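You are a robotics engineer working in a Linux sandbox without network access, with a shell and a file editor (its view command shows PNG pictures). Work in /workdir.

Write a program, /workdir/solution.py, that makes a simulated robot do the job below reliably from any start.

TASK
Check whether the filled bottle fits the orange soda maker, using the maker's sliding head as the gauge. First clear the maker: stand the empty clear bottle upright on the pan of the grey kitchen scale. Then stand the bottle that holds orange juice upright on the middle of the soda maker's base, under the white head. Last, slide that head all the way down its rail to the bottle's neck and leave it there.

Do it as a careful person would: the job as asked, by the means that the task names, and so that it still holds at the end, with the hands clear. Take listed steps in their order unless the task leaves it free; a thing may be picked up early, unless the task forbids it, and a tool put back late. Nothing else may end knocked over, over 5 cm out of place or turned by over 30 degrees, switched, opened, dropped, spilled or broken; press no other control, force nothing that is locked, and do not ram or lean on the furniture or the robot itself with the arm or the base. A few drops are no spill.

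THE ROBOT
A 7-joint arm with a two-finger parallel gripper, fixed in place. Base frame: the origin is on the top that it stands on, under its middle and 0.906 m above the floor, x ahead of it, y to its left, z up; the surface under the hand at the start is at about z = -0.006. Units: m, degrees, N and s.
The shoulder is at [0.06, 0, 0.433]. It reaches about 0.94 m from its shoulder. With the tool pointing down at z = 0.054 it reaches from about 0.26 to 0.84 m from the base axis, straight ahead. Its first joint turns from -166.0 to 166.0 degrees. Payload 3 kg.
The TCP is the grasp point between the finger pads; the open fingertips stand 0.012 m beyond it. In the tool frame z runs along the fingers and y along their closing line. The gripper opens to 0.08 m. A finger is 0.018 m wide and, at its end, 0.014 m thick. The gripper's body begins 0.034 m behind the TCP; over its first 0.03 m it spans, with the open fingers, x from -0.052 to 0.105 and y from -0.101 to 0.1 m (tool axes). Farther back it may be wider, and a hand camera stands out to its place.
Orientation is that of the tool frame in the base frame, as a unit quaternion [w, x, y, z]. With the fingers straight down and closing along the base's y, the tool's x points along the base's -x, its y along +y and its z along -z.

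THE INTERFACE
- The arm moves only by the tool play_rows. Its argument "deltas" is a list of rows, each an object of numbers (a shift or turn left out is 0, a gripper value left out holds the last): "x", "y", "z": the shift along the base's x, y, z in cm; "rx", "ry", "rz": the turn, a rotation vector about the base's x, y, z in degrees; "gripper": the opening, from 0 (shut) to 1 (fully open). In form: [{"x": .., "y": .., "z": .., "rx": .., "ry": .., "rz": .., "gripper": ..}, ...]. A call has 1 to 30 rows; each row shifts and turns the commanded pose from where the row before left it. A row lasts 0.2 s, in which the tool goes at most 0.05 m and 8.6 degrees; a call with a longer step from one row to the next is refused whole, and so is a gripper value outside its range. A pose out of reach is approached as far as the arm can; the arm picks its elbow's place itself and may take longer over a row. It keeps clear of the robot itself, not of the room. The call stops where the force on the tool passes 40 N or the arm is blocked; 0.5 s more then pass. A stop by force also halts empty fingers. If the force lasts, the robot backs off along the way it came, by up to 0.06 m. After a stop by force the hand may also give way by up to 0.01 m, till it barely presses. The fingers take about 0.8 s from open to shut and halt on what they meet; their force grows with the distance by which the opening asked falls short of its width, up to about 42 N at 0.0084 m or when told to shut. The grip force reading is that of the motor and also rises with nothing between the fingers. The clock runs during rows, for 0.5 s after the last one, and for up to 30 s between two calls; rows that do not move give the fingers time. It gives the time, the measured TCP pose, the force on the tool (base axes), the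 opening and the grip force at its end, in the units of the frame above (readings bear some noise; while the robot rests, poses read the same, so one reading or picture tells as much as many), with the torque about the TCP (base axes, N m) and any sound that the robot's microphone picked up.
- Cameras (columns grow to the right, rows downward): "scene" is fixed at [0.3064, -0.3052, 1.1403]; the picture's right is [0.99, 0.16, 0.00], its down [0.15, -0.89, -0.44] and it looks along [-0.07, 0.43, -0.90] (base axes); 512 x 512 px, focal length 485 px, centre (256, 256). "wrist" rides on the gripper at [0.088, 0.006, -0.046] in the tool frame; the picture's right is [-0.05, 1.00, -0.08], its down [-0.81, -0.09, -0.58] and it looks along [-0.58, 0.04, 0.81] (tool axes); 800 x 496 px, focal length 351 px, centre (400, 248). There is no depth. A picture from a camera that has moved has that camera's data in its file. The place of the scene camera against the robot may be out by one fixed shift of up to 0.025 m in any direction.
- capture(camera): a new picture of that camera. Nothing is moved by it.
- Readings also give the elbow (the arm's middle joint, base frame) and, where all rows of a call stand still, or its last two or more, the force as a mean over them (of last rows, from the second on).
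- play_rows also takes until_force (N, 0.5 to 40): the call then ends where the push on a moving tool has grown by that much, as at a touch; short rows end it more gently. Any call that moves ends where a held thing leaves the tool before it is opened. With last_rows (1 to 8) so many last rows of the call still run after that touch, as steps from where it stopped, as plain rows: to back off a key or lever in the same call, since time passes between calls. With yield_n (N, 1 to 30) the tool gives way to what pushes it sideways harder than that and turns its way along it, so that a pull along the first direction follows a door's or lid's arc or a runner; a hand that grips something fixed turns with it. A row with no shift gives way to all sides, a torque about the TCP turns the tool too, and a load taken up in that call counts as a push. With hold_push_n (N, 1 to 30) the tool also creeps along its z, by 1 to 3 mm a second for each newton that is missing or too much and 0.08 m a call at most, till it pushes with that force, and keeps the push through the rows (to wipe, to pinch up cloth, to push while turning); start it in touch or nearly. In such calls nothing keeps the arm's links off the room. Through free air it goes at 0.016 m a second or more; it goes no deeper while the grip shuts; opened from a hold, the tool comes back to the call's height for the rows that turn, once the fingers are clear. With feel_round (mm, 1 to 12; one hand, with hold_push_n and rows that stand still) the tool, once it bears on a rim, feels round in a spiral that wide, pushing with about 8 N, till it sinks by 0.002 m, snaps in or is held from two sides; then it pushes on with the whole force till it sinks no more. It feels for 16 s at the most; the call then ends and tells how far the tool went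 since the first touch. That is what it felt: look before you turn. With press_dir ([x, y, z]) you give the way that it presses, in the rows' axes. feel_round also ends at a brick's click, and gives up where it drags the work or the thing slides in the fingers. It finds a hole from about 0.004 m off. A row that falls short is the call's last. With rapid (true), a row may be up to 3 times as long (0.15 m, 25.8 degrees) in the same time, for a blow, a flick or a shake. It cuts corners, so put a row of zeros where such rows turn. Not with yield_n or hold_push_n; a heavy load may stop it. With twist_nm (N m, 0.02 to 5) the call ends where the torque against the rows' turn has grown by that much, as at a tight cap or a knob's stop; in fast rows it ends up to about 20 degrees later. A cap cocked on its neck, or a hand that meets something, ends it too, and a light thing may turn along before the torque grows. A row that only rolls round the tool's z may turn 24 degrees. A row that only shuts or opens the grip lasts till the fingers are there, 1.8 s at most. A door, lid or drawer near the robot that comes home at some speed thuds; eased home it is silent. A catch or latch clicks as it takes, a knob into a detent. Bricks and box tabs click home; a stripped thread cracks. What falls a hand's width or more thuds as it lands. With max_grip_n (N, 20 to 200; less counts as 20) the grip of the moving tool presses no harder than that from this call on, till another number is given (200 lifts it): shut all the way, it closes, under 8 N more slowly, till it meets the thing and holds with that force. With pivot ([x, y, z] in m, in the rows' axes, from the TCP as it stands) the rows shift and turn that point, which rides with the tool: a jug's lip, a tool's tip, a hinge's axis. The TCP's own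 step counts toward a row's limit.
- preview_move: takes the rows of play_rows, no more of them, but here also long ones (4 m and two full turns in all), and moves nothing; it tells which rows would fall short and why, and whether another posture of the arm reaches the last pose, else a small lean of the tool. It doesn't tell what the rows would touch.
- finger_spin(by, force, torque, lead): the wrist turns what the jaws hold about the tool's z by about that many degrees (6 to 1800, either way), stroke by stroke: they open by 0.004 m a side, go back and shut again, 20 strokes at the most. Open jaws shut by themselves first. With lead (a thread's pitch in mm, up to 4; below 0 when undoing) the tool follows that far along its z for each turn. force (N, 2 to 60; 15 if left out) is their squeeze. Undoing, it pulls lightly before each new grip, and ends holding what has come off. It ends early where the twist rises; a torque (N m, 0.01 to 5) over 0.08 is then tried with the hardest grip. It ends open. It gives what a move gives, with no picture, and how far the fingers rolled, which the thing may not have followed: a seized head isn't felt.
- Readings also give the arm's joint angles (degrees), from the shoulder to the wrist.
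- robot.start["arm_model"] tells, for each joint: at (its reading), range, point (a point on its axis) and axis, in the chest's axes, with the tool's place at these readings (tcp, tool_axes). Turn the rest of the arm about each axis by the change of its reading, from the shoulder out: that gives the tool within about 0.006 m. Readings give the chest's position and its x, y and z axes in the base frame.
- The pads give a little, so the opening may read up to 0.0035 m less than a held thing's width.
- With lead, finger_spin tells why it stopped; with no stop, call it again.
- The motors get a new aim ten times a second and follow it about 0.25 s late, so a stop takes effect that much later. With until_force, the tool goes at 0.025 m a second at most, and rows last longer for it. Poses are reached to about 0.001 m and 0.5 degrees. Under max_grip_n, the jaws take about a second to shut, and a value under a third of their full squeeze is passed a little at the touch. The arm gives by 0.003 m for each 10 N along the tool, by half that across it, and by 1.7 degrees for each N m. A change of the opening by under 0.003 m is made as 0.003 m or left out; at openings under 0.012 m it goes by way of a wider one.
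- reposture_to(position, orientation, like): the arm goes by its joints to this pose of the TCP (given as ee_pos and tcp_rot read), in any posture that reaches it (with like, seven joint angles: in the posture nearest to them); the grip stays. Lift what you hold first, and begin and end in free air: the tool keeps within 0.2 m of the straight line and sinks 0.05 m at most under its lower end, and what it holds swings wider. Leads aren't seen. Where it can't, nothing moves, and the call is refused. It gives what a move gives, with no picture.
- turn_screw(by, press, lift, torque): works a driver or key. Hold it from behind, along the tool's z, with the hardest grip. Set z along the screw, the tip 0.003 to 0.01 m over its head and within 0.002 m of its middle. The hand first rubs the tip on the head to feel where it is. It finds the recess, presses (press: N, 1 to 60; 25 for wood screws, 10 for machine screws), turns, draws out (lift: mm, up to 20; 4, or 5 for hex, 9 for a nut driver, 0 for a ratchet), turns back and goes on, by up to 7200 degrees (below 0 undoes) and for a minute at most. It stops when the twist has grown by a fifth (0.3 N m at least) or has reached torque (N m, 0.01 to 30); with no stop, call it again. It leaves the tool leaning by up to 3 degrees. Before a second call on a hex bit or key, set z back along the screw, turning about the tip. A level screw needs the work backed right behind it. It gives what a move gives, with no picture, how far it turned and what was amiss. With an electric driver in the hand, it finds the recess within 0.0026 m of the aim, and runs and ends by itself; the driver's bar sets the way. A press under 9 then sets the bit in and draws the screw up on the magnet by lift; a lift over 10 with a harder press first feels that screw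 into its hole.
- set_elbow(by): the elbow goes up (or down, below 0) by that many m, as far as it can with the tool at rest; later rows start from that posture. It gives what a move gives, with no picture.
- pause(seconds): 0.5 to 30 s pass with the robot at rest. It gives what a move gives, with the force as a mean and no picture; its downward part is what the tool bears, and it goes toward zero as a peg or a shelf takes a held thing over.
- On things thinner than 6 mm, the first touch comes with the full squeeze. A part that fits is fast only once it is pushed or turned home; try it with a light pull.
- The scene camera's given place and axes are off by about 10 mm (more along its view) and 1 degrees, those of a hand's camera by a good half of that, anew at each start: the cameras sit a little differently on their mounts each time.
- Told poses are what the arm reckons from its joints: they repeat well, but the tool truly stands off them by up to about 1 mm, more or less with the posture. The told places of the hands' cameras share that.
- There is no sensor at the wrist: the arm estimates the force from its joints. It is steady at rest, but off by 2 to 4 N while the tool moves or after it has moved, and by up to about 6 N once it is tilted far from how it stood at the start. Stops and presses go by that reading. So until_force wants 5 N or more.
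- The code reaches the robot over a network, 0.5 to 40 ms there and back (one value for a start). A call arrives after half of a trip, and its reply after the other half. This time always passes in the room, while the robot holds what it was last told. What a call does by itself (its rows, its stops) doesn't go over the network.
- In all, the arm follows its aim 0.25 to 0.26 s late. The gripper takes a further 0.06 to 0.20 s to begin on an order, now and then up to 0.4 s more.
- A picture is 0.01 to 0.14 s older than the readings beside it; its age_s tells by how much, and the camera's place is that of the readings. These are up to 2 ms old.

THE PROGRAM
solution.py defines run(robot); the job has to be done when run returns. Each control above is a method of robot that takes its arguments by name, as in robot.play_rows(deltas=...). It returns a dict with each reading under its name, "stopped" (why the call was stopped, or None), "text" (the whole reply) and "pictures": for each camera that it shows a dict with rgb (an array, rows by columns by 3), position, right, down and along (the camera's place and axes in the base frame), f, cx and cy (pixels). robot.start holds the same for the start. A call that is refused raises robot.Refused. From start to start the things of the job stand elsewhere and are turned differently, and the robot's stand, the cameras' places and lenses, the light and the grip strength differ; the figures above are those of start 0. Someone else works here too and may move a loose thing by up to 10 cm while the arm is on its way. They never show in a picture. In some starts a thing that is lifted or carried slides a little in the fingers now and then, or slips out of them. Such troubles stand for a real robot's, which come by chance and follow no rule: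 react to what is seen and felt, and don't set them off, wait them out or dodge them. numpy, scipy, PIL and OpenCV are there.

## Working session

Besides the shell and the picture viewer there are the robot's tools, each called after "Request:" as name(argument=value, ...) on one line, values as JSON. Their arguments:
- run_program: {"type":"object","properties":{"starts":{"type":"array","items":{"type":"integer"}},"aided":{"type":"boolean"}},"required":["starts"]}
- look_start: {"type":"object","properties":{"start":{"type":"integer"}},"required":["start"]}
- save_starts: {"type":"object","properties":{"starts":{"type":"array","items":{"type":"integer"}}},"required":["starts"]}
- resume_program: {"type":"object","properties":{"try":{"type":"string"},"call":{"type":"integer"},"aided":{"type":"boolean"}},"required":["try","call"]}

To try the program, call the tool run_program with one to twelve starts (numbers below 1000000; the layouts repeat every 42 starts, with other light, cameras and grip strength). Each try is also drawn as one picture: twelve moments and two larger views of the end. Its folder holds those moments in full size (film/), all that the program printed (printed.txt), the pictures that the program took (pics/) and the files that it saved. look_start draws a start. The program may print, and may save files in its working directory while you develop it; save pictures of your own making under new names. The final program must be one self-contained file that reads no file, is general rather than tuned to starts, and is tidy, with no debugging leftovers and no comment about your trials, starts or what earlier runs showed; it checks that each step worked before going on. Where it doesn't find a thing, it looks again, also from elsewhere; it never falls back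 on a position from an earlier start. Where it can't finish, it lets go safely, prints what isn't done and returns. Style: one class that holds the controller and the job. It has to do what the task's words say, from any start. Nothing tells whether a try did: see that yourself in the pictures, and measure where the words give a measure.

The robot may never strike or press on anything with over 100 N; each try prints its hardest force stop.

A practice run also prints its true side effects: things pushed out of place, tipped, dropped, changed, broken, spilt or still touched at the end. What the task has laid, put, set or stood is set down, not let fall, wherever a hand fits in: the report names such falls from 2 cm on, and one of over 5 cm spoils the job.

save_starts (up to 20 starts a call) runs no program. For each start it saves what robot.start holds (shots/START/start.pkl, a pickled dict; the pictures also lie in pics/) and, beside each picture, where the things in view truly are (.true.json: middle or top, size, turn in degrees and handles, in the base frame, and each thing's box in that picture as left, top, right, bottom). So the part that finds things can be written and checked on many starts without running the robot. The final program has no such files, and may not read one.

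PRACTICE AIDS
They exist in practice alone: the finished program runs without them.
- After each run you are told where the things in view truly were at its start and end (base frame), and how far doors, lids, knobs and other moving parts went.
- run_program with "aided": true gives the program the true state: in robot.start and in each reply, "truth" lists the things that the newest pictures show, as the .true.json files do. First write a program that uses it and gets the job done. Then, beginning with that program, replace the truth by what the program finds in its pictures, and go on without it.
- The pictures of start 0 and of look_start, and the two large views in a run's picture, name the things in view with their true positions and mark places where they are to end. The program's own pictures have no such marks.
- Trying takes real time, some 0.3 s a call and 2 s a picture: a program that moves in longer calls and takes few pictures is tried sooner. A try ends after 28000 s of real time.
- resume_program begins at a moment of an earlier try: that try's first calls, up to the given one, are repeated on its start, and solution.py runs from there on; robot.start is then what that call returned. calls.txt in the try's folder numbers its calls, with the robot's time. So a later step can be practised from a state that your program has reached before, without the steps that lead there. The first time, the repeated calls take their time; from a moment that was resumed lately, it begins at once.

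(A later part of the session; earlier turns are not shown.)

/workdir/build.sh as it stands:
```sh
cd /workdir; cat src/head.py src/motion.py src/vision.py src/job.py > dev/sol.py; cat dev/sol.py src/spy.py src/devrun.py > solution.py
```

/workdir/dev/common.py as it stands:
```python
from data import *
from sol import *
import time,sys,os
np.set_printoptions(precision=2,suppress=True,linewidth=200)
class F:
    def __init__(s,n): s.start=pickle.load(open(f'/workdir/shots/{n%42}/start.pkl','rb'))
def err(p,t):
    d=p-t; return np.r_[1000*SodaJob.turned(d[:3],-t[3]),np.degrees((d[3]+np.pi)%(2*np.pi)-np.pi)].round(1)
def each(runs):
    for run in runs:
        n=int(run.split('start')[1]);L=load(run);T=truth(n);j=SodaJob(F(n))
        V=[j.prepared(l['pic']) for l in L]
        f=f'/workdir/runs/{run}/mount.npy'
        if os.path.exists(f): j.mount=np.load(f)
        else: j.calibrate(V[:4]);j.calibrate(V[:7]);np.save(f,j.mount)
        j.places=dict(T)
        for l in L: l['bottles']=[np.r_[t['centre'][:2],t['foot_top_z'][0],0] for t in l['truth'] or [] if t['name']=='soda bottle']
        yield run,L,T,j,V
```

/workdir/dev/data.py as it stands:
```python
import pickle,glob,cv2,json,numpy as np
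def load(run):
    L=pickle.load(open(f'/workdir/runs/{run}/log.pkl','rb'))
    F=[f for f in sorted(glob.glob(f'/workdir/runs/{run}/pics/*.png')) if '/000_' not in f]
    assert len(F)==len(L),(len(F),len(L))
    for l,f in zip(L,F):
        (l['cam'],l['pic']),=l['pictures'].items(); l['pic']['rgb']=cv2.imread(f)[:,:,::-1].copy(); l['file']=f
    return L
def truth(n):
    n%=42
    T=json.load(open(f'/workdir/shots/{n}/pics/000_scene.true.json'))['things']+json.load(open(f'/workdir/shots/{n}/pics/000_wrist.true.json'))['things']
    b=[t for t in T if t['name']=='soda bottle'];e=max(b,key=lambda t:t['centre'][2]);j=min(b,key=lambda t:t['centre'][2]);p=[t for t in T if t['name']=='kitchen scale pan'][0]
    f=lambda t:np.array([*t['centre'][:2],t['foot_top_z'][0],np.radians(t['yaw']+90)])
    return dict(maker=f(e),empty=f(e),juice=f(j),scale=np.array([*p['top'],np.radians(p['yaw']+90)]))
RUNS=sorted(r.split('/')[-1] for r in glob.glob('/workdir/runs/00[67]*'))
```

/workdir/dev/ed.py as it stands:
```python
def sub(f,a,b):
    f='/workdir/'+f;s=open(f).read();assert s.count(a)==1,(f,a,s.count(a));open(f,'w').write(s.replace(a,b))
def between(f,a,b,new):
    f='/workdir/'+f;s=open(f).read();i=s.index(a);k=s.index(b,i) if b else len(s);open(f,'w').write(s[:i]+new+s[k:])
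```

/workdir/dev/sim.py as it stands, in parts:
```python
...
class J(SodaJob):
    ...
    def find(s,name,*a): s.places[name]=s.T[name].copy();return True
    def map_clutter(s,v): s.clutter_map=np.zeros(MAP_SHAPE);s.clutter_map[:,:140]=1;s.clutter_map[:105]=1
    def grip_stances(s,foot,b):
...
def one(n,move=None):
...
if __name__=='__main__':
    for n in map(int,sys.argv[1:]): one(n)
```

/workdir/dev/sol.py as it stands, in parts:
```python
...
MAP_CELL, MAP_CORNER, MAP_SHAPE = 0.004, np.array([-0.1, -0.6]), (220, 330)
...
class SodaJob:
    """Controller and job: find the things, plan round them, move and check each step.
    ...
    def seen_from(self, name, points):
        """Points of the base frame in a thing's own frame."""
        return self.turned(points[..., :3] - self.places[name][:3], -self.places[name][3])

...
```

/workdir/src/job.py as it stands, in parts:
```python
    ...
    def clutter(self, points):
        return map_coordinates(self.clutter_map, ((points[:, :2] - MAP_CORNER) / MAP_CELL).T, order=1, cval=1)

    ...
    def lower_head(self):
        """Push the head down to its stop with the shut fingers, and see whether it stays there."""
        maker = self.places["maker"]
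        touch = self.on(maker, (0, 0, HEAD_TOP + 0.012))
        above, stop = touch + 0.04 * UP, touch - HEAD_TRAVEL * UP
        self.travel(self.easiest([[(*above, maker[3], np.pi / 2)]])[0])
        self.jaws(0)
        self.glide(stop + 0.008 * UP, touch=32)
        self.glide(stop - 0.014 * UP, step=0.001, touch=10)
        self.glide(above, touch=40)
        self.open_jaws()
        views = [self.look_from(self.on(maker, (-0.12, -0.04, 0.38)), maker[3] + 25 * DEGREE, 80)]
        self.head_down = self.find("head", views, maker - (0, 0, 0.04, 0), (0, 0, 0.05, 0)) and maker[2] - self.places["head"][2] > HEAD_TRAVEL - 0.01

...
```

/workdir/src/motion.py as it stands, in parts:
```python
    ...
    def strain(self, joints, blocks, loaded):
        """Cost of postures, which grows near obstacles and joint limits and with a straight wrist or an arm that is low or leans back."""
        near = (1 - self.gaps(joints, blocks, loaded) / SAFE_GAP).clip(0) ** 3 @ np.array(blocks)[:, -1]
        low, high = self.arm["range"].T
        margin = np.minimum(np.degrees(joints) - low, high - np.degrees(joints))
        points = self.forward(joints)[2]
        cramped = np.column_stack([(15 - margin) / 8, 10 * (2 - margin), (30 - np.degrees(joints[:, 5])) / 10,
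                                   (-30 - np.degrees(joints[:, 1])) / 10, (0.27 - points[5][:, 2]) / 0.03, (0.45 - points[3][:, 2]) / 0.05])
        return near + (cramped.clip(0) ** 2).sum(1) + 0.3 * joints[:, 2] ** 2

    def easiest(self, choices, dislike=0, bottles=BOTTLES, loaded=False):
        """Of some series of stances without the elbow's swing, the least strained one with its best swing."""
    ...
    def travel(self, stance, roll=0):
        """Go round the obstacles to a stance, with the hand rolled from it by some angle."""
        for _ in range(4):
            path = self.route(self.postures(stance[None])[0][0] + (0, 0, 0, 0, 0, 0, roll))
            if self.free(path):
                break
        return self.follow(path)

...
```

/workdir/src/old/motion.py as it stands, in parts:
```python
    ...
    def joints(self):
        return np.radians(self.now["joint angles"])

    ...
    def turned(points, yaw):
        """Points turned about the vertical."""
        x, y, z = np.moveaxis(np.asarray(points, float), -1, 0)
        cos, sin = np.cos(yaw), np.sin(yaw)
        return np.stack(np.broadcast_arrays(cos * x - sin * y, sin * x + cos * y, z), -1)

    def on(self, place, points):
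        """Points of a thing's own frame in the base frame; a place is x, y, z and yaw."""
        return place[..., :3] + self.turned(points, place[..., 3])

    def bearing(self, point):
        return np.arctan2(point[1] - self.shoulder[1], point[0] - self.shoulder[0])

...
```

Request:
save_starts(starts=[126,127,128,129,130,131,132,133,134,135,136,137,138,139,140,141,142,143,144,145])

```text
shots/126: start.pkl, pics/000_scene.true.json, pics/000_wrist.true.json
shots/127: start.pkl, pics/000_scene.true.json, pics/000_wrist.true.json
shots/128: start.pkl, pics/000_scene.true.json, pics/000_wrist.true.json
shots/129: start.pkl, pics/000_scene.true.json, pics/000_wrist.true.json
shots/130: start.pkl, pics/000_scene.true.json, pics/000_wrist.true.json
shots/131: start.pkl, pics/000_scene.true.json, pics/000_wrist.true.json
shots/132: start.pkl, pics/000_scene.true.json, pics/000_wrist.true.json
shots/133: start.pkl, pics/000_scene.true.json, pics/000_wrist.true.json
shots/134: start.pkl, pics/000_scene.true.json, pics/000_wrist.true.json
shots/135: start.pkl, pics/000_scene.true.json, pics/000_wrist.true.json
shots/136: start.pkl, pics/000_scene.true.json, pics/000_wrist.true.json
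shots/137: start.pkl, pics/000_scene.true.json, pics/000_wrist.true.json
shots/138: start.pkl, pics/000_scene.true.json, pics/000_wrist.true.json
shots/139: start.pkl, pics/000_scene.true.json, pics/000_wrist.true.json
shots/140: start.pkl, pics/000_scene.true.json, pics/000_wrist.true.json
shots/141: start.pkl, pics/000_scene.true.json, pics/000_wrist.true.json
shots/142: start.pkl, pics/000_scene.true.json, pics/000_wrist.true.json
shots/143: start.pkl, pics/000_scene.true.json, pics/000_wrist.true.json
shots/144: start.pkl, pics/000_scene.true.json, pics/000_wrist.true.json
shots/145: start.pkl, pics/000_scene.true.json, pics/000_wrist.true.json
```

Request:
save_starts(starts=[146,147,148,149,150,151,152,153,154,155,168,169,170,171,172,173,174,175,176,177])

```text
shots/146: start.pkl, pics/000_scene.true.json, pics/000_wrist.true.json
shots/147: start.pkl, pics/000_scene.true.json, pics/000_wrist.true.json
shots/148: start.pkl, pics/000_scene.true.json, pics/000_wrist.true.json
shots/149: start.pkl, pics/000_scene.true.json, pics/000_wrist.true.json
shots/150: start.pkl, pics/000_scene.true.json, pics/000_wrist.true.json
shots/151: start.pkl, pics/000_scene.true.json, pics/000_wrist.true.json
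shots/152: start.pkl, pics/000_scene.true.json, pics/000_wrist.true.json
shots/153: start.pkl, pics/000_scene.true.json, pics/000_wrist.true.json
shots/154: start.pkl, pics/000_scene.true.json, pics/000_wrist.true.json
shots/155: start.pkl, pics/000_scene.true.json, pics/000_wrist.true.json
shots/168: start.pkl, pics/000_scene.true.json, pics/000_wrist.true.json
shots/169: start.pkl, pics/000_scene.true.json, pics/000_wrist.true.json
shots/170: start.pkl, pics/000_scene.true.json, pics/000_wrist.true.json
shots/171: start.pkl, pics/000_scene.true.json, pics/000_wrist.true.json
shots/172: start.pkl, pics/000_scene.true.json, pics/000_wrist.true.json
shots/173: start.pkl, pics/000_scene.true.json, pics/000_wrist.true.json
shots/174: start.pkl, pics/000_scene.true.json, pics/000_wrist.true.json
shots/175: start.pkl, pics/000_scene.true.json, pics/000_wrist.true.json
shots/176: start.pkl, pics/000_scene.true.json, pics/000_wrist.true.json
shots/177: start.pkl, pics/000_scene.true.json, pics/000_wrist.true.json
```

Request:
save_starts(starts=[178,179,180,181,182,183,184,185,186,187,188,189,190,191,192,193,194,195,196,197])

```text
shots/178: start.pkl, pics/000_scene.true.json, pics/000_wrist.true.json
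shots/179: start.pkl, pics/000_scene.true.json, pics/000_wrist.true.json
shots/180: start.pkl, pics/000_scene.true.json, pics/000_wrist.true.json
shots/181: start.pkl, pics/000_scene.true.json, pics/000_wrist.true.json
shots/182: start.pkl, pics/000_scene.true.json, pics/000_wrist.true.json
shots/183: start.pkl, pics/000_scene.true.json, pics/000_wrist.true.json
shots/184: start.pkl, pics/000_scene.true.json, pics/000_wrist.true.json
shots/185: start.pkl, pics/000_scene.true.json, pics/000_wrist.true.json
shots/186: start.pkl, pics/000_scene.true.json, pics/000_wrist.true.json
shots/187: start.pkl, pics/000_scene.true.json, pics/000_wrist.true.json
shots/188: start.pkl, pics/000_scene.true.json, pics/000_wrist.true.json
shots/189: start.pkl, pics/000_scene.true.json, pics/000_wrist.true.json
shots/190: start.pkl, pics/000_scene.true.json, pics/000_wrist.true.json
shots/191: start.pkl, pics/000_scene.true.json, pics/000_wrist.true.json
shots/192: start.pkl, pics/000_scene.true.json, pics/000_wrist.true.json
shots/193: start.pkl, pics/000_scene.true.json, pics/000_wrist.true.json
shots/194: start.pkl, pics/000_scene.true.json, pics/000_wrist.true.json
shots/195: start.pkl, pics/000_scene.true.json, pics/000_wrist.true.json
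shots/196: start.pkl, pics/000_scene.true.json, pics/000_wrist.true.json
shots/197: start.pkl, pics/000_scene.true.json, pics/000_wrist.true.json
```

Request:
save_starts(starts=[420000,420001,420002,420003,420004,420005,420006,420007,420008,420009,420010,420011,420012,420013,420014,420015,420016,420017,420018,420019])

```text
shots/420000: start.pkl, pics/000_scene.true.json, pics/000_wrist.true.json
shots/420001: start.pkl, pics/000_scene.true.json, pics/000_wrist.true.json
shots/420002: start.pkl, pics/000_scene.true.json, pics/000_wrist.true.json
shots/420003: start.pkl, pics/000_scene.true.json, pics/000_wrist.true.json
shots/420004: start.pkl, pics/000_scene.true.json, pics/000_wrist.true.json
shots/420005: start.pkl, pics/000_scene.true.json, pics/000_wrist.true.json
shots/420006: start.pkl, pics/000_scene.true.json, pics/000_wrist.true.json
shots/420007: start.pkl, pics/000_scene.true.json, pics/000_wrist.true.json
shots/420008: start.pkl, pics/000_scene.true.json, pics/000_wrist.true.json
shots/420009: start.pkl, pics/000_scene.true.json, pics/000_wrist.true.json
shots/420010: start.pkl, pics/000_scene.true.json, pics/000_wrist.true.json
shots/420011: start.pkl, pics/000_scene.true.json, pics/000_wrist.true.json
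shots/420012: start.pkl, pics/000_scene.true.json, pics/000_wrist.true.json
shots/420013: start.pkl, pics/000_scene.true.json, pics/000_wrist.true.json
shots/420014: start.pkl, pics/000_scene.true.json, pics/000_wrist.true.json
shots/420015: start.pkl, pics/000_scene.true.json, pics/000_wrist.true.json
shots/420016: start.pkl, pics/000_scene.true.json, pics/000_wrist.true.json
shots/420017: start.pkl, pics/000_scene.true.json, pics/000_wrist.true.json
shots/420018: start.pkl, pics/000_scene.true.json, pics/000_wrist.true.json
shots/420019: start.pkl, pics/000_scene.true.json, pics/000_wrist.true.json
```

```bash
cd /workdir/dev; python - <<'EOF'
from ed import *
sub('dev/data.py',"    n%=42\n","    import os\n    if not os.path.exists(f'/workdir/shots/{n}'): n%=42\n")
EOF
python - <<'EOF'
from common import *
N=sorted(int(d) for d in os.listdir('/workdir/shots'))
j=SodaJob(F(0));R=[]
for n in N:
    try:T=truth(n)
    except Exception as e: print(n,'no truth',e);continue
    T0=truth(n%42); d=lambda k:np.hypot(T[k][0]-.06,T[k][1]).round(2)
    j.places=T;b=j.seen_from('maker',np.zeros(3));ju=j.seen_from('maker',T['juice']);sc=j.seen_from('maker',T['scale'])
    j.places=T0;ju0=j.seen_from('maker',T0['juice'])
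    q=pickle.load(open(f'/workdir/shots/{n}/start.pkl','rb'))
    R.append((n,n%42,d('maker'),d('juice'),d('scale'),np.degrees(T['maker'][3]).round(),np.degrees(np.arctan2(T['maker'][1],T['maker'][0]-.06)).round(),np.degrees(np.arctan2(T['scale'][1],T['scale'][0]-.06)).round(),*b[:2].round(2),abs(ju-ju0).max().round(2),q['joint angles'][0]))
R=np.array(R);print(len(R));print('n layout dM dJ dS yaw bearM bearS basex basey juicediff j1')
odd=(R[:,2]>.64)|(R[:,2]<.5)|(abs(R[:,5])>18)|(R[:,4]>.36)
for r in R[odd]: print(*[f'{v:g}' for v in r])
print(R[~odd].min(0),R[~odd].max(0))
EOF
```

```text
130
n layout dM dJ dS yaw bearM bearS basex basey juicediff j1
5 5 0.65 0.41 0.25 3 52 -18 -0.49 -0.49 0 44.2
8 8 0.53 0.34 0.38 42 71 -14 -0.51 -0.21 0 68.2
11 11 0.73 0.54 0.23 -43 5 -39 -0.53 -0.59 0 18.3
13 13 0.52 0.32 0.38 -11 29 -58 -0.45 -0.34 0 -20.2
15 15 0.55 0.36 0.31 -46 -9 -94 -0.48 -0.37 0 -12.7
17 17 0.54 0.36 0.3 -35 -4 -89 -0.51 -0.31 0 -2.8
20 20 0.7 0.53 0.21 0 56 5 -0.45 -0.58 0 54.5
21 21 0.7 0.5 0.23 7 51 -5 -0.56 -0.48 0 76.4
22 22 0.52 0.37 0.37 -2 36 -53 -0.46 -0.32 0 -19.1
89 5 0.81 0.55 0.25 3 61 29 -0.49 -0.69 0 25.9
90 6 0.58 0.42 0.26 40 86 1 -0.45 -0.38 0 59.1
92 8 0.53 0.34 0.38 42 71 -14 -0.51 -0.21 0 11.8
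95 11 0.73 0.54 0.23 -43 5 -39 -0.53 -0.59 0 44.8
97 13 0.5 0.32 0.43 34 68 -16 -0.47 -0.25 0 11.1
99 15 0.55 0.36 0.31 -46 -9 -94 -0.48 -0.37 0 -8.9
101 17 0.54 0.36 0.3 -35 -4 -89 -0.51 -0.31 0 -13.4
104 20 0.7 0.53 0.21 0 56 5 -0.45 -0.58 0 20.2
105 21 0.7 0.5 0.23 7 51 -5 -0.56 -0.48 0 15.5
106 22 0.52 0.37 0.37 -2 36 -53 -0.46 -0.32 0 15.2
131 5 0.65 0.41 0.25 3 52 -18 -0.49 -0.49 0 22
132 6 0.58 0.42 0.26 40 86 1 -0.45 -0.38 0 74
134 8 0.53 0.34 0.38 42 71 -14 -0.51 -0.21 0 82.4
137 11 0.73 0.54 0.23 -43 5 -39 -0.53 -0.59 0 44.6
139 13 0.52 0.32 0.38 -11 29 -58 -0.45 -0.34 0 4.8
143 17 0.54 0.36 0.3 -35 -4 -89 -0.51 -0.31 0 -26.1
146 20 0.7 0.53 0.21 0 56 5 -0.45 -0.58 0 55.5
147 21 0.7 0.5 0.23 7 51 -5 -0.56 -0.48 0 60.6
148 22 0.52 0.37 0.37 -2 36 -53 -0.46 -0.32 0 61.3
173 5 0.65 0.41 0.25 3 52 -18 -0.49 -0.49 0 22.5
176 8 0.53 0.34 0.38 42 71 -14 -0.51 -0.21 0 30.8
179 11 0.73 0.54 0.23 -43 5 -39 -0.53 -0.59 0 23.8
181 13 0.52 0.32 0.38 -11 29 -58 -0.45 -0.34 0 31.4
183 15 0.55 0.36 0.31 -46 -9 -94 -0.48 -0.37 0 -23.9
185 17 0.54 0.36 0.3 -35 -4 -89 -0.51 -0.31 0 -4.1
188 20 0.7 0.53 0.21 0 56 5 -0.45 -0.58 0 56.3
189 21 0.7 0.5 0.23 7 51 -5 -0.56 -0.48 0 61.8
190 22 0.52 0.37 0.37 -2 36 -53 -0.46 -0.32 0 71.2
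420005 5 0.65 0.41 0.25 3 52 -18 -0.49 -0.49 0 15.2
420006 6 0.58 0.42 0.26 40 86 1 -0.45 -0.38 0 4
420008 8 0.53 0.34 0.38 42 71 -14 -0.51 -0.21 0 50.7
420011 11 0.73 0.54 0.23 -43 5 -39 -0.53 -0.59 0 -27.6
420013 13 0.52 0.32 0.38 -11 29 -58 -0.45 -0.34 0 13.9
420015 15 0.55 0.36 0.31 -46 -9 -94 -0.48 -0.37 0 1.7
420017 17 0.54 0.36 0.3 -35 -4 -89 -0.51 -0.31 0 -58.3
[  0.     0.     0.53   0.32   0.25 -12.    33.   -56.    -0.57  -0.44   0.   -16.1 ] [420019.       29.        0.61      0.51      0.33     14.       52.      -29.       -0.42     -0.25      0.       88.  ]
```

```bash
cd /workdir/dev; python - <<'EOF'
from ed import *
sub('src/job.py','''        self.travel(self.easiest([[(*above, maker[3], np.pi / 2)]])[0])
''','''        leans = np.radians([(turn, lean) for turn in (-20, 0, 20) for lean in (0, 10, 20, 30)])
        choices = [[(*above, maker[3] + turn, np.pi / 2 - lean)] for turn, lean in leans]
        self.travel(self.easiest(choices, 10 * abs(leans).sum(1))[0])
''')
sub('src/motion.py','''                                   (-30 - np.degrees(joints[:, 1])) / 10, (0.27''','''                                   (45 - np.degrees(joints[:, 3])) / 10, (-30 - np.degrees(joints[:, 1])) / 10,
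                                   (0.27''')
sub('src/motion.py','with a straight wrist or an arm that is low or leans back','with an arm that is straight, low or leans back')
sub('dev/sim.py',"s.clutter_map=np.zeros(MAP_SHAPE);s.clutter_map[:,:140]=1;s.clutter_map[:105]=1","pass\n    def clutter(s,p): x,y,_=s.seen_from('maker',p).T; return 1.*((y<-.34)|(x<-.18))")
sub('dev/sim.py',"    for n in map(int,sys.argv[1:]): one(n)",'''    for n in map(int,sys.argv[1:]):
        if n>=0: one(n);continue
        g=np.random.default_rng(-n)
        def move(j):
            while 1:
                M=j.T['maker'];yaw=np.radians(g.uniform(-48,48))*(g.random()<.7)-M[3]*(abs(M[3])>.3)
                b=j.on(M,(g.uniform(-.57,-.44),g.uniform(-.72,-.15),0))*(1,1,0)
                T={k:np.r_[j.turned(v[:3]-b,yaw),v[3]+yaw] for k,v in j.T.items()};d=lambda k:np.hypot(T[k][0]-.06,T[k][1])
                if .48<d('maker')<.83 and .2<d('scale')<.48 and d('juice')>.29: break
            j.T=T;print(n,f"dM {d('maker'):.2f} dJ {d('juice'):.2f} dS {d('scale'):.2f} yaw {np.degrees(T['maker'][3]):.0f} bear {np.degrees(j.bearing(T['maker'])):.0f} {np.degrees(j.bearing(T['scale'])):.0f} ::",end=' ')
        one(-n%30,move)''')
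EOF
sh ../build.sh; export OMP_NUM_THREADS=1 OPENBLAS_NUM_THREADS=1; (python sim.py 89 90 $(seq -20 -1) > o1.txt 2>&1 & python sim.py 97 $(seq -40 -21) > o2.txt 2>&1; wait); cat o1.txt o2.txt | uniq
```

```text
89 2s legs 54 tilt 13 lim 2 32/-45/6 -64/0/0 16/-15/0 32/-45/6 | head 3 bowl 7 lever 12 
90 2s legs 63 tilt 15 lim 2 16/0/2 -32/45/0 -46/30/0 16/0/2 -133/0/0 -46/30/0 16/0/2 | head 8 lever 5 juice 18 
-20 dM 0.64 dJ 0.45 dS 0.35 yaw -21 bear 18 -49 :: 20 2s legs 59 tilt 13 lim 2 9/-30/2 -11/0/0 -17/0/0 9/-30/2 -90/0/0 -17/0/0 9/-30/2 | head 9 lever 11 
-19 dM 0.58 dJ 0.43 dS 0.30 yaw -3 bear 42 -48 :: 19 2s legs 65 tilt 11 lim 2 11/-30/2 -3/0/0 -18/0/0 11/-30/2 -119/0/0 -18/0/0 11/-30/2 | head 9 bowl 17 lever 5 
-18 dM 0.82 dJ 0.59 dS 0.37 yaw -5 bear 50 3 :: 18 2s legs 53 tilt 9 lim 2 33/-30/5 -54/0/0 11/-30/0 33/-30/5 | head 3 bowl 16 lever 13 
-17 dM 0.58 dJ 0.40 dS 0.24 yaw -27 bear 9 -73 :: 17 2s legs 62 tilt 9 lim 2 3/-15/2 -24/0/0 -29/0/0 3/-15/2 -144/0/0 -29/0/0 3/-15/2 | head 10 bowl 9 lever 14 
-16 dM 0.73 dJ 0.59 dS 0.22 yaw 13 bear 60 15 :: 16 2s legs 64 tilt 12 lim 2 21/-30/2 16/-30/0 2/-15/0 21/-30/2 -93/0/0 2/-15/0 21/-30/2 | head 6 lever 3 
-15 dM 0.55 dJ 0.39 dS 0.44 yaw 0 bear 23 -52 :: 15 2s legs 56 tilt 8 lim 2 1/0/2 -98/0/0 -54/0/0 1/0/2 | head 10 mixer 17 bowl 17 lever 12 
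-14 dM 0.50 dJ 0.38 dS 0.40 yaw 33 bear 64 -17 :: 14 4s legs 69 tilt 9 lim 2 1/0/2 -27/60/7 -51/15/0 1/0/2 -99/0/0 -51/15/0 1/0/2 | head 10 mixer 5 bowl 1 lever 10 
-13 dM 0.69 dJ 0.48 dS 0.27 yaw -11 bear 43 -22 :: 13 2s legs 56 tilt 14 lim 2 20/-45/3 -93/0/0 6/-15/0 20/-45/3 | head 6 bowl 11 lever -1 
-12 dM 0.66 dJ 0.56 dS 0.21 yaw 10 bear 50 -17 :: 12 4s legs 70 tilt 11 lim 2 6/-45/2 15/-15/0 -7/0/0 6/-45/2 -125/0/0 -7/0/0 6/-45/2 | head 9 bowl 16 lever 11 
-11 dM 0.80 dJ 0.62 dS 0.23 yaw -36 bear 21 1 :: 11 2s legs 66 tilt 10 lim 2 34/-30/5 26/-30/0 17/-30/0 34/-30/5 -57/0/0 17/-30/0 34/-30/5 | head 3 bowl 18 lever 3 
-10 dM 0.49 dJ 0.38 dS 0.32 yaw 6 bear 37 -59 :: 10 4s legs 75 tilt 8 lim 2 -4/0/2 -6/0/3 -50/0/0 -4/0/2 -139/0/0 -50/0/0 -4/0/2 | head 9 bowl 6 
-9 dM 0.53 dJ 0.34 dS 0.40 yaw 24 bear 58 -27 :: 9 2s legs 55 tilt 8 lim 2 1/-15/2 -104/0/0 -41/0/0 1/-15/2 | head 10 bowl 17 lever 16 empty 18 
-8 dM 0.54 dJ 0.35 dS 0.37 yaw 0 bear 30 -54 :: 8 2s legs 54 tilt 13 lim 2 0/0/2 -116/0/0 -45/0/0 0/0/2 | pole 14 head 10 bowl 17 lever -2 juice 10 
-7 dM 0.71 dJ 0.49 dS 0.26 yaw -9 bear 46 -18 :: 7 2s legs 53 tilt 14 lim 2 21/-45/3 -95/0/0 4/-15/0 21/-45/3 | head 6 bowl 10 lever -1 
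-6 dM 0.68 dJ 0.52 dS 0.26 yaw -1 bear 46 -17 :: 6 2s legs 60 tilt 11 lim 2 14/-45/2 9/-15/0 -2/-15/0 14/-45/2 -98/0/0 -2/-15/0 14/-45/2 | head 8 bowl 18 lever 3 
-5 dM 0.71 dJ 0.46 dS 0.24 yaw 3 bear 55 -2 :: 5 2s legs 55 tilt 12 lim 2 18/-45/3 -95/0/0 -7/0/0 18/-45/3 | head 7 bowl 10 lever 0 
-4 dM 0.83 dJ 0.75 dS 0.23 yaw 50 bear 110 94 :: 4 0s legs 15 tilt 0 lim 37  | wall 15 Trouble: the hand has no room to get there.
Not done: stand the empty bottle on the scale.
Not done: stand the juice bottle on the maker's base.
Not done: slide the maker's head down.
-3 dM 0.55 dJ 0.29 dS 0.30 yaw -40 bear 0 -86 :: 3 2s legs 56 tilt 8 lim 2 6/-15/2 -136/0/0 -49/0/0 6/-15/2 | head 9 bowl 16 lever 10 far 15 
-2 dM 0.75 dJ 0.57 dS 0.20 yaw -23 bear 32 -14 :: 2 4s legs 62 tilt 11 lim 2 28/-30/3 17/-30/0 14/-15/0 28/-30/3 -98/0/0 14/-15/0 28/-30/3 | head 4 bowl 17 lever -1 
-1 dM 0.61 dJ 0.40 dS 0.33 yaw -30 bear 18 -57 :: 1 2s legs 55 tilt 10 lim 2 10/-45/2 -93/0/0 -16/0/0 10/-45/2 | head 9 bowl 13 lever 3 
97 2s legs 56 tilt 11 lim 2 -0/0/2 -96/0/0 -52/0/0 -0/0/2 | head 10 bowl 17 lever 17 
-40 dM 0.81 dJ 0.76 dS 0.21 yaw 27 bear 88 86 :: 10 4s legs 74 tilt 17 lim 2 39/-30/13 56/0/0 12/0/4 39/-30/13 -72/15/0 12/0/4 39/-30/13 | plate -39 pole 9 head 2 bowl 13 lever -4 far 11 
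-39 dM 0.73 dJ 0.52 dS 0.32 yaw -12 bear 35 -26 :: 9 2s legs 56 tilt 11 lim 2 21/-30/2 -84/0/0 4/-15/0 21/-30/2 | head 6 lever 3 
-38 dM 0.55 dJ 0.35 dS 0.27 yaw -1 bear 39 -54 :: 8 2s legs 53 tilt 10 lim 2 3/-15/2 -134/0/0 -28/0/0 3/-15/2 | pole 14 head 10 bowl 9 lever 9 far 17 
-37 dM 0.60 dJ 0.43 dS 0.46 yaw 11 bear 44 -30 :: 7 2s legs 55 tilt 8 lim 2 3/-15/2 -86/-15/0 -38/0/0 3/-15/2 | head 9 bowl 11 lever 10 
-36 dM 0.61 dJ 0.45 dS 0.23 yaw -36 bear 13 -68 :: 6 2s legs 65 tilt 8 lim 2 10/-45/2 -1/0/0 -12/0/0 10/-45/2 -134/0/0 -12/0/0 10/-45/2 | head 9 bowl 17 lever 2 far 17 
-35 dM 0.75 dJ 0.49 dS 0.21 yaw 3 bear 60 16 :: 5 3s legs 57 tilt 15 lim 2 27/-45/4 -89/0/0 6/-15/0 27/-45/4 | head 4 bowl 13 lever -2 
-34 dM 0.60 dJ 0.48 dS 0.31 yaw 7 bear 44 -33 :: 4 2s legs 61 tilt 13 lim 2 3/-30/2 1/0/0 -26/0/0 3/-30/2 -110/0/0 -26/0/0 3/-30/2 | head 10 bowl 9 lever 9 
-33 dM 0.59 dJ 0.32 dS 0.25 yaw 9 bear 54 -27 :: 3 2s legs 53 tilt 12 lim 2 11/-30/2 -138/0/0 -33/0/0 11/-30/2 | head 9 lever 5 
-32 dM 0.69 dJ 0.50 dS 0.24 yaw -34 bear 13 -53 :: 2 2s legs 53 tilt 11 lim 2 13/-45/2 -109/0/0 3/-15/0 13/-45/2 | head 8 bowl 14 lever 3 
-31 dM 0.64 dJ 0.43 dS 0.34 yaw 27 bear 75 4 :: 1 2s legs 53 tilt 12 lim 2 18/-15/2 -89/0/0 -15/0/0 18/-15/2 | head 7 bowl 18 lever 3 
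-30 dM 0.62 dJ 0.44 dS 0.43 yaw -33 bear 1 -68 :: 0 3s legs 66 tilt 10 lim 2 1/-30/2 -12/0/0 -27/0/0 1/-30/2 -84/0/0 -27/0/0 1/-30/2 | head 10 bowl 17 lever 16 
-29 dM 0.67 dJ 0.62 dS 0.20 yaw -22 bear 25 -36 :: 29 4s legs 69 tilt 12 lim 2 12/-45/2 41/-15/1 -3/0/0 12/-45/2 -120/0/0 -3/0/0 12/-45/2 | head 8 mixer 16 bowl -3 lever 4 
-28 dM 0.53 dJ 0.37 dS 0.38 yaw 2 bear 31 -58 :: 28 3s legs 63 tilt 12 lim 2 -1/0/2 -21/0/0 -44/0/0 -1/0/2 -118/0/0 -44/0/0 -1/0/2 | head 10 bowl 17 lever 17 
-27 dM 0.79 dJ 0.60 dS 0.22 yaw 2 bear 52 17 :: 27 3s legs 64 tilt 11 lim 2 28/-30/4 13/-30/0 10/-30/0 28/-30/4 -83/0/0 10/-30/0 28/-30/4 | head 4 lever 7 
-26 dM 0.59 dJ 0.48 dS 0.32 yaw -2 bear 30 -49 :: 26 2s legs 64 tilt 13 lim 2 2/-15/2 14/0/0 -35/0/0 2/-15/2 -117/0/0 -35/0/0 2/-15/2 | head 10 bowl 17 lever 10 
-25 dM 0.69 dJ 0.55 dS 0.34 yaw -25 bear 20 -36 :: 25 2s legs 54 tilt 12 lim 2 11/-45/2 -77/0/0 -15/-30/1 11/-45/2 | head 9 bowl 18 lever -32 
-24 dM 0.60 dJ 0.50 dS 0.26 yaw -20 bear 23 -65 :: 24 2s legs 67 tilt 9 lim 2 9/-30/2 15/-15/0 -17/0/0 9/-30/2 -131/0/0 -17/0/0 9/-30/2 | head 9 lever 5 juice 17 
-23 dM 0.78 dJ 0.69 dS 0.20 yaw 10 bear 61 43 :: 23 3s legs 67 tilt 11 lim 2 25/-30/4 30/-30/0 1/-45/6 25/-30/4 -73/0/0 1/-45/6 25/-30/4 | plate 13 head 5 bowl 13 lever 0 far 2 
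-22 dM 0.60 dJ 0.46 dS 0.43 yaw -15 bear 19 -55 :: 22 2s legs 64 tilt 8 lim 2 4/-15/2 -17/0/0 -27/0/0 4/-15/2 -86/0/0 -27/0/0 4/-15/2 | head 9 bowl 11 lever 18 
-21 dM 0.82 dJ 0.63 dS 0.23 yaw 34 bear 93 81 :: 21 2s legs 71 tilt 20 lim 2 41/-15/13 34/0/0 26/0/0 41/-15/13 -71/30/0 26/0/0 41/-15/13 | plate -19 pole 12 head 2 bowl 16 lever -11 
```

```bash
cd /workdir/dev; V=1 python sim.py -25 -13 -8 | cut -c1-200; python - <<'EOF'
from common import *
import glob
j=SodaJob(F(0));S={}
for f in sorted(glob.glob('/workdir/runs/0[12]*/log.pkl')):
    n=int(f.split('start')[1].split('/')[0])%42;L=pickle.load(open(f,'rb'));D={}
    for l in L[:9][::-1]:
        for t in l.get('truth') or []: D[t['name']+('J' if t['name']=='soda bottle' and t['foot_top_z'][0]<.004 else '')]=t
    if 'citrus press lever' in D and 'soda bottleJ' in D:
        m=D['soda bottle'];j.places['maker']=np.r_[m['centre'][:2],m['foot_top_z'][0],np.radians(m['yaw']+90)]
        S[n]=j.seen_from('maker',np.array(D['citrus press lever']['handles'][0])),j.seen_from('maker',np.array(D['soda bottleJ']['centre']))[:2]
for n in sorted(S): print(n,*S[n],end=' | ')
EOF
```

```text
-25 dM 0.69 dJ 0.55 dS 0.34 yaw -25 bear 20 -36 :: 25 2s legs 54 tilt 12 lim 2 11/-45/2 -77/0/0 -15/-30/1 11/-45/2 | head 9 bowl 18 lever -32 attemp/load_m/transf/pick/glide/comman [-0.04 -0.17  0.19]
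    attemp/load_m/transf/carry/slide/glide/comman [-0.04 -0.17  0.2 ] [  54   30  -30  131 -100   50 -199] tilt 0 lever -32
    attemp/load_m/transf/carry/sweep/follow/repost/comman [-0.04 -0.17  0.22] [  54   27  -30  132 -100   50 -201] tilt 0 lever -32
    attemp/load_m/transf/carry/sweep/follow/repost/comman [-0.06 -0.12  0.22] [  61   29  -34  131 -102   47 -201] tilt 0 lever -32

-13 dM 0.69 dJ 0.48 dS 0.27 yaw -11 bear 43 -22 :: 13 2s legs 56 tilt 14 lim 2 20/-45/3 -93/0/0 6/-15/0 20/-45/3 | head 6 bowl 11 lever -1 
-8 dM 0.54 dJ 0.35 dS 0.37 yaw 0 bear 30 -54 :: 8 2s legs 54 tilt 13 lim 2 0/0/2 -116/0/0 -45/0/0 0/0/2 | pole 14 head 10 bowl 17 lever -2 juice 10 attemp/clear_/transf/carry/travel/follow/repost/comm
    attemp/clear_/transf/carry/travel/follow/repost/comman [-0.17 -0.31  0.34] [  27  -11   -1  157  -53   90 -207] tilt 13 lever -2 juice 10

0 [ 0.03 -0.19  0.39] [-0.18 -0.05] | 1 [ 0.07 -0.19  0.39] [-0.08 -0.23] | 2 [ 0.05 -0.22  0.39] [-0.12 -0.15] | 3 [ 0.   -0.19  0.39] [-0.16 -0.22] | 4 [ 0.01 -0.22  0.39] [-0.13 -0.02] | 5 [ 0.05 -0.2   0.39] [-0.1  -0.25] | 6 [ 0.04 -0.2   0.39] [-0.14 -0.1 ] | 7 [ 0.08 -0.19  0.39] [-0.09 -0.21] | 8 [ 0.02 -0.21  0.39] [-0.14 -0.15] | 9 [ 0.06 -0.2   0.39] [-0.13 -0.16] | 10 [ 0.01 -0.2   0.39] [-0.13 -0.  ] | 11 [ 0.04 -0.18  0.39] [-0.13 -0.13] | 12 [ 0.   -0.19  0.39] [-0.14  0.  ] | 13 [ 0.08 -0.18  0.39] [-0.11 -0.18] | 14 [ 0.07 -0.18  0.39] [-0.15 -0.  ] | 15 [ 0.05 -0.2   0.39] [-0.12 -0.16] | 16 [ 0.02 -0.19  0.39] [-0.16 -0.05] | 17 [ 0.02 -0.18  0.39] [-0.15 -0.1 ] | 18 [ 0.08 -0.18  0.39] [-0.08 -0.22] | 19 [ 0.03 -0.21  0.39] [-0.14 -0.07] | 20 [ 0.06 -0.19  0.39] [-0.15 -0.11] | 21 [ 0.03 -0.18  0.39] [-0.12 -0.16] | 22 [ 0.03 -0.21  0.39] [-0.12 -0.08] | 23 [ 0.02 -0.17  0.39] [-0.13 -0.01] | 24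 [ 0.02 -0.22  0.39] [-0.17  0.01] | 25 [ 0.11 -0.19  0.39] [-0.04 -0.17] | 26 [ 0.01 -0.18  0.39] [-0.16  0.02] | 27 [ 0.03 -0.19  0.39] [-0.13 -0.14] | 28 [ 0.04 -0.2   0.39] [-0.18 -0.03] | 29 [ 0.02 -0.19  0.39] [-0.14  0.05] | 
```

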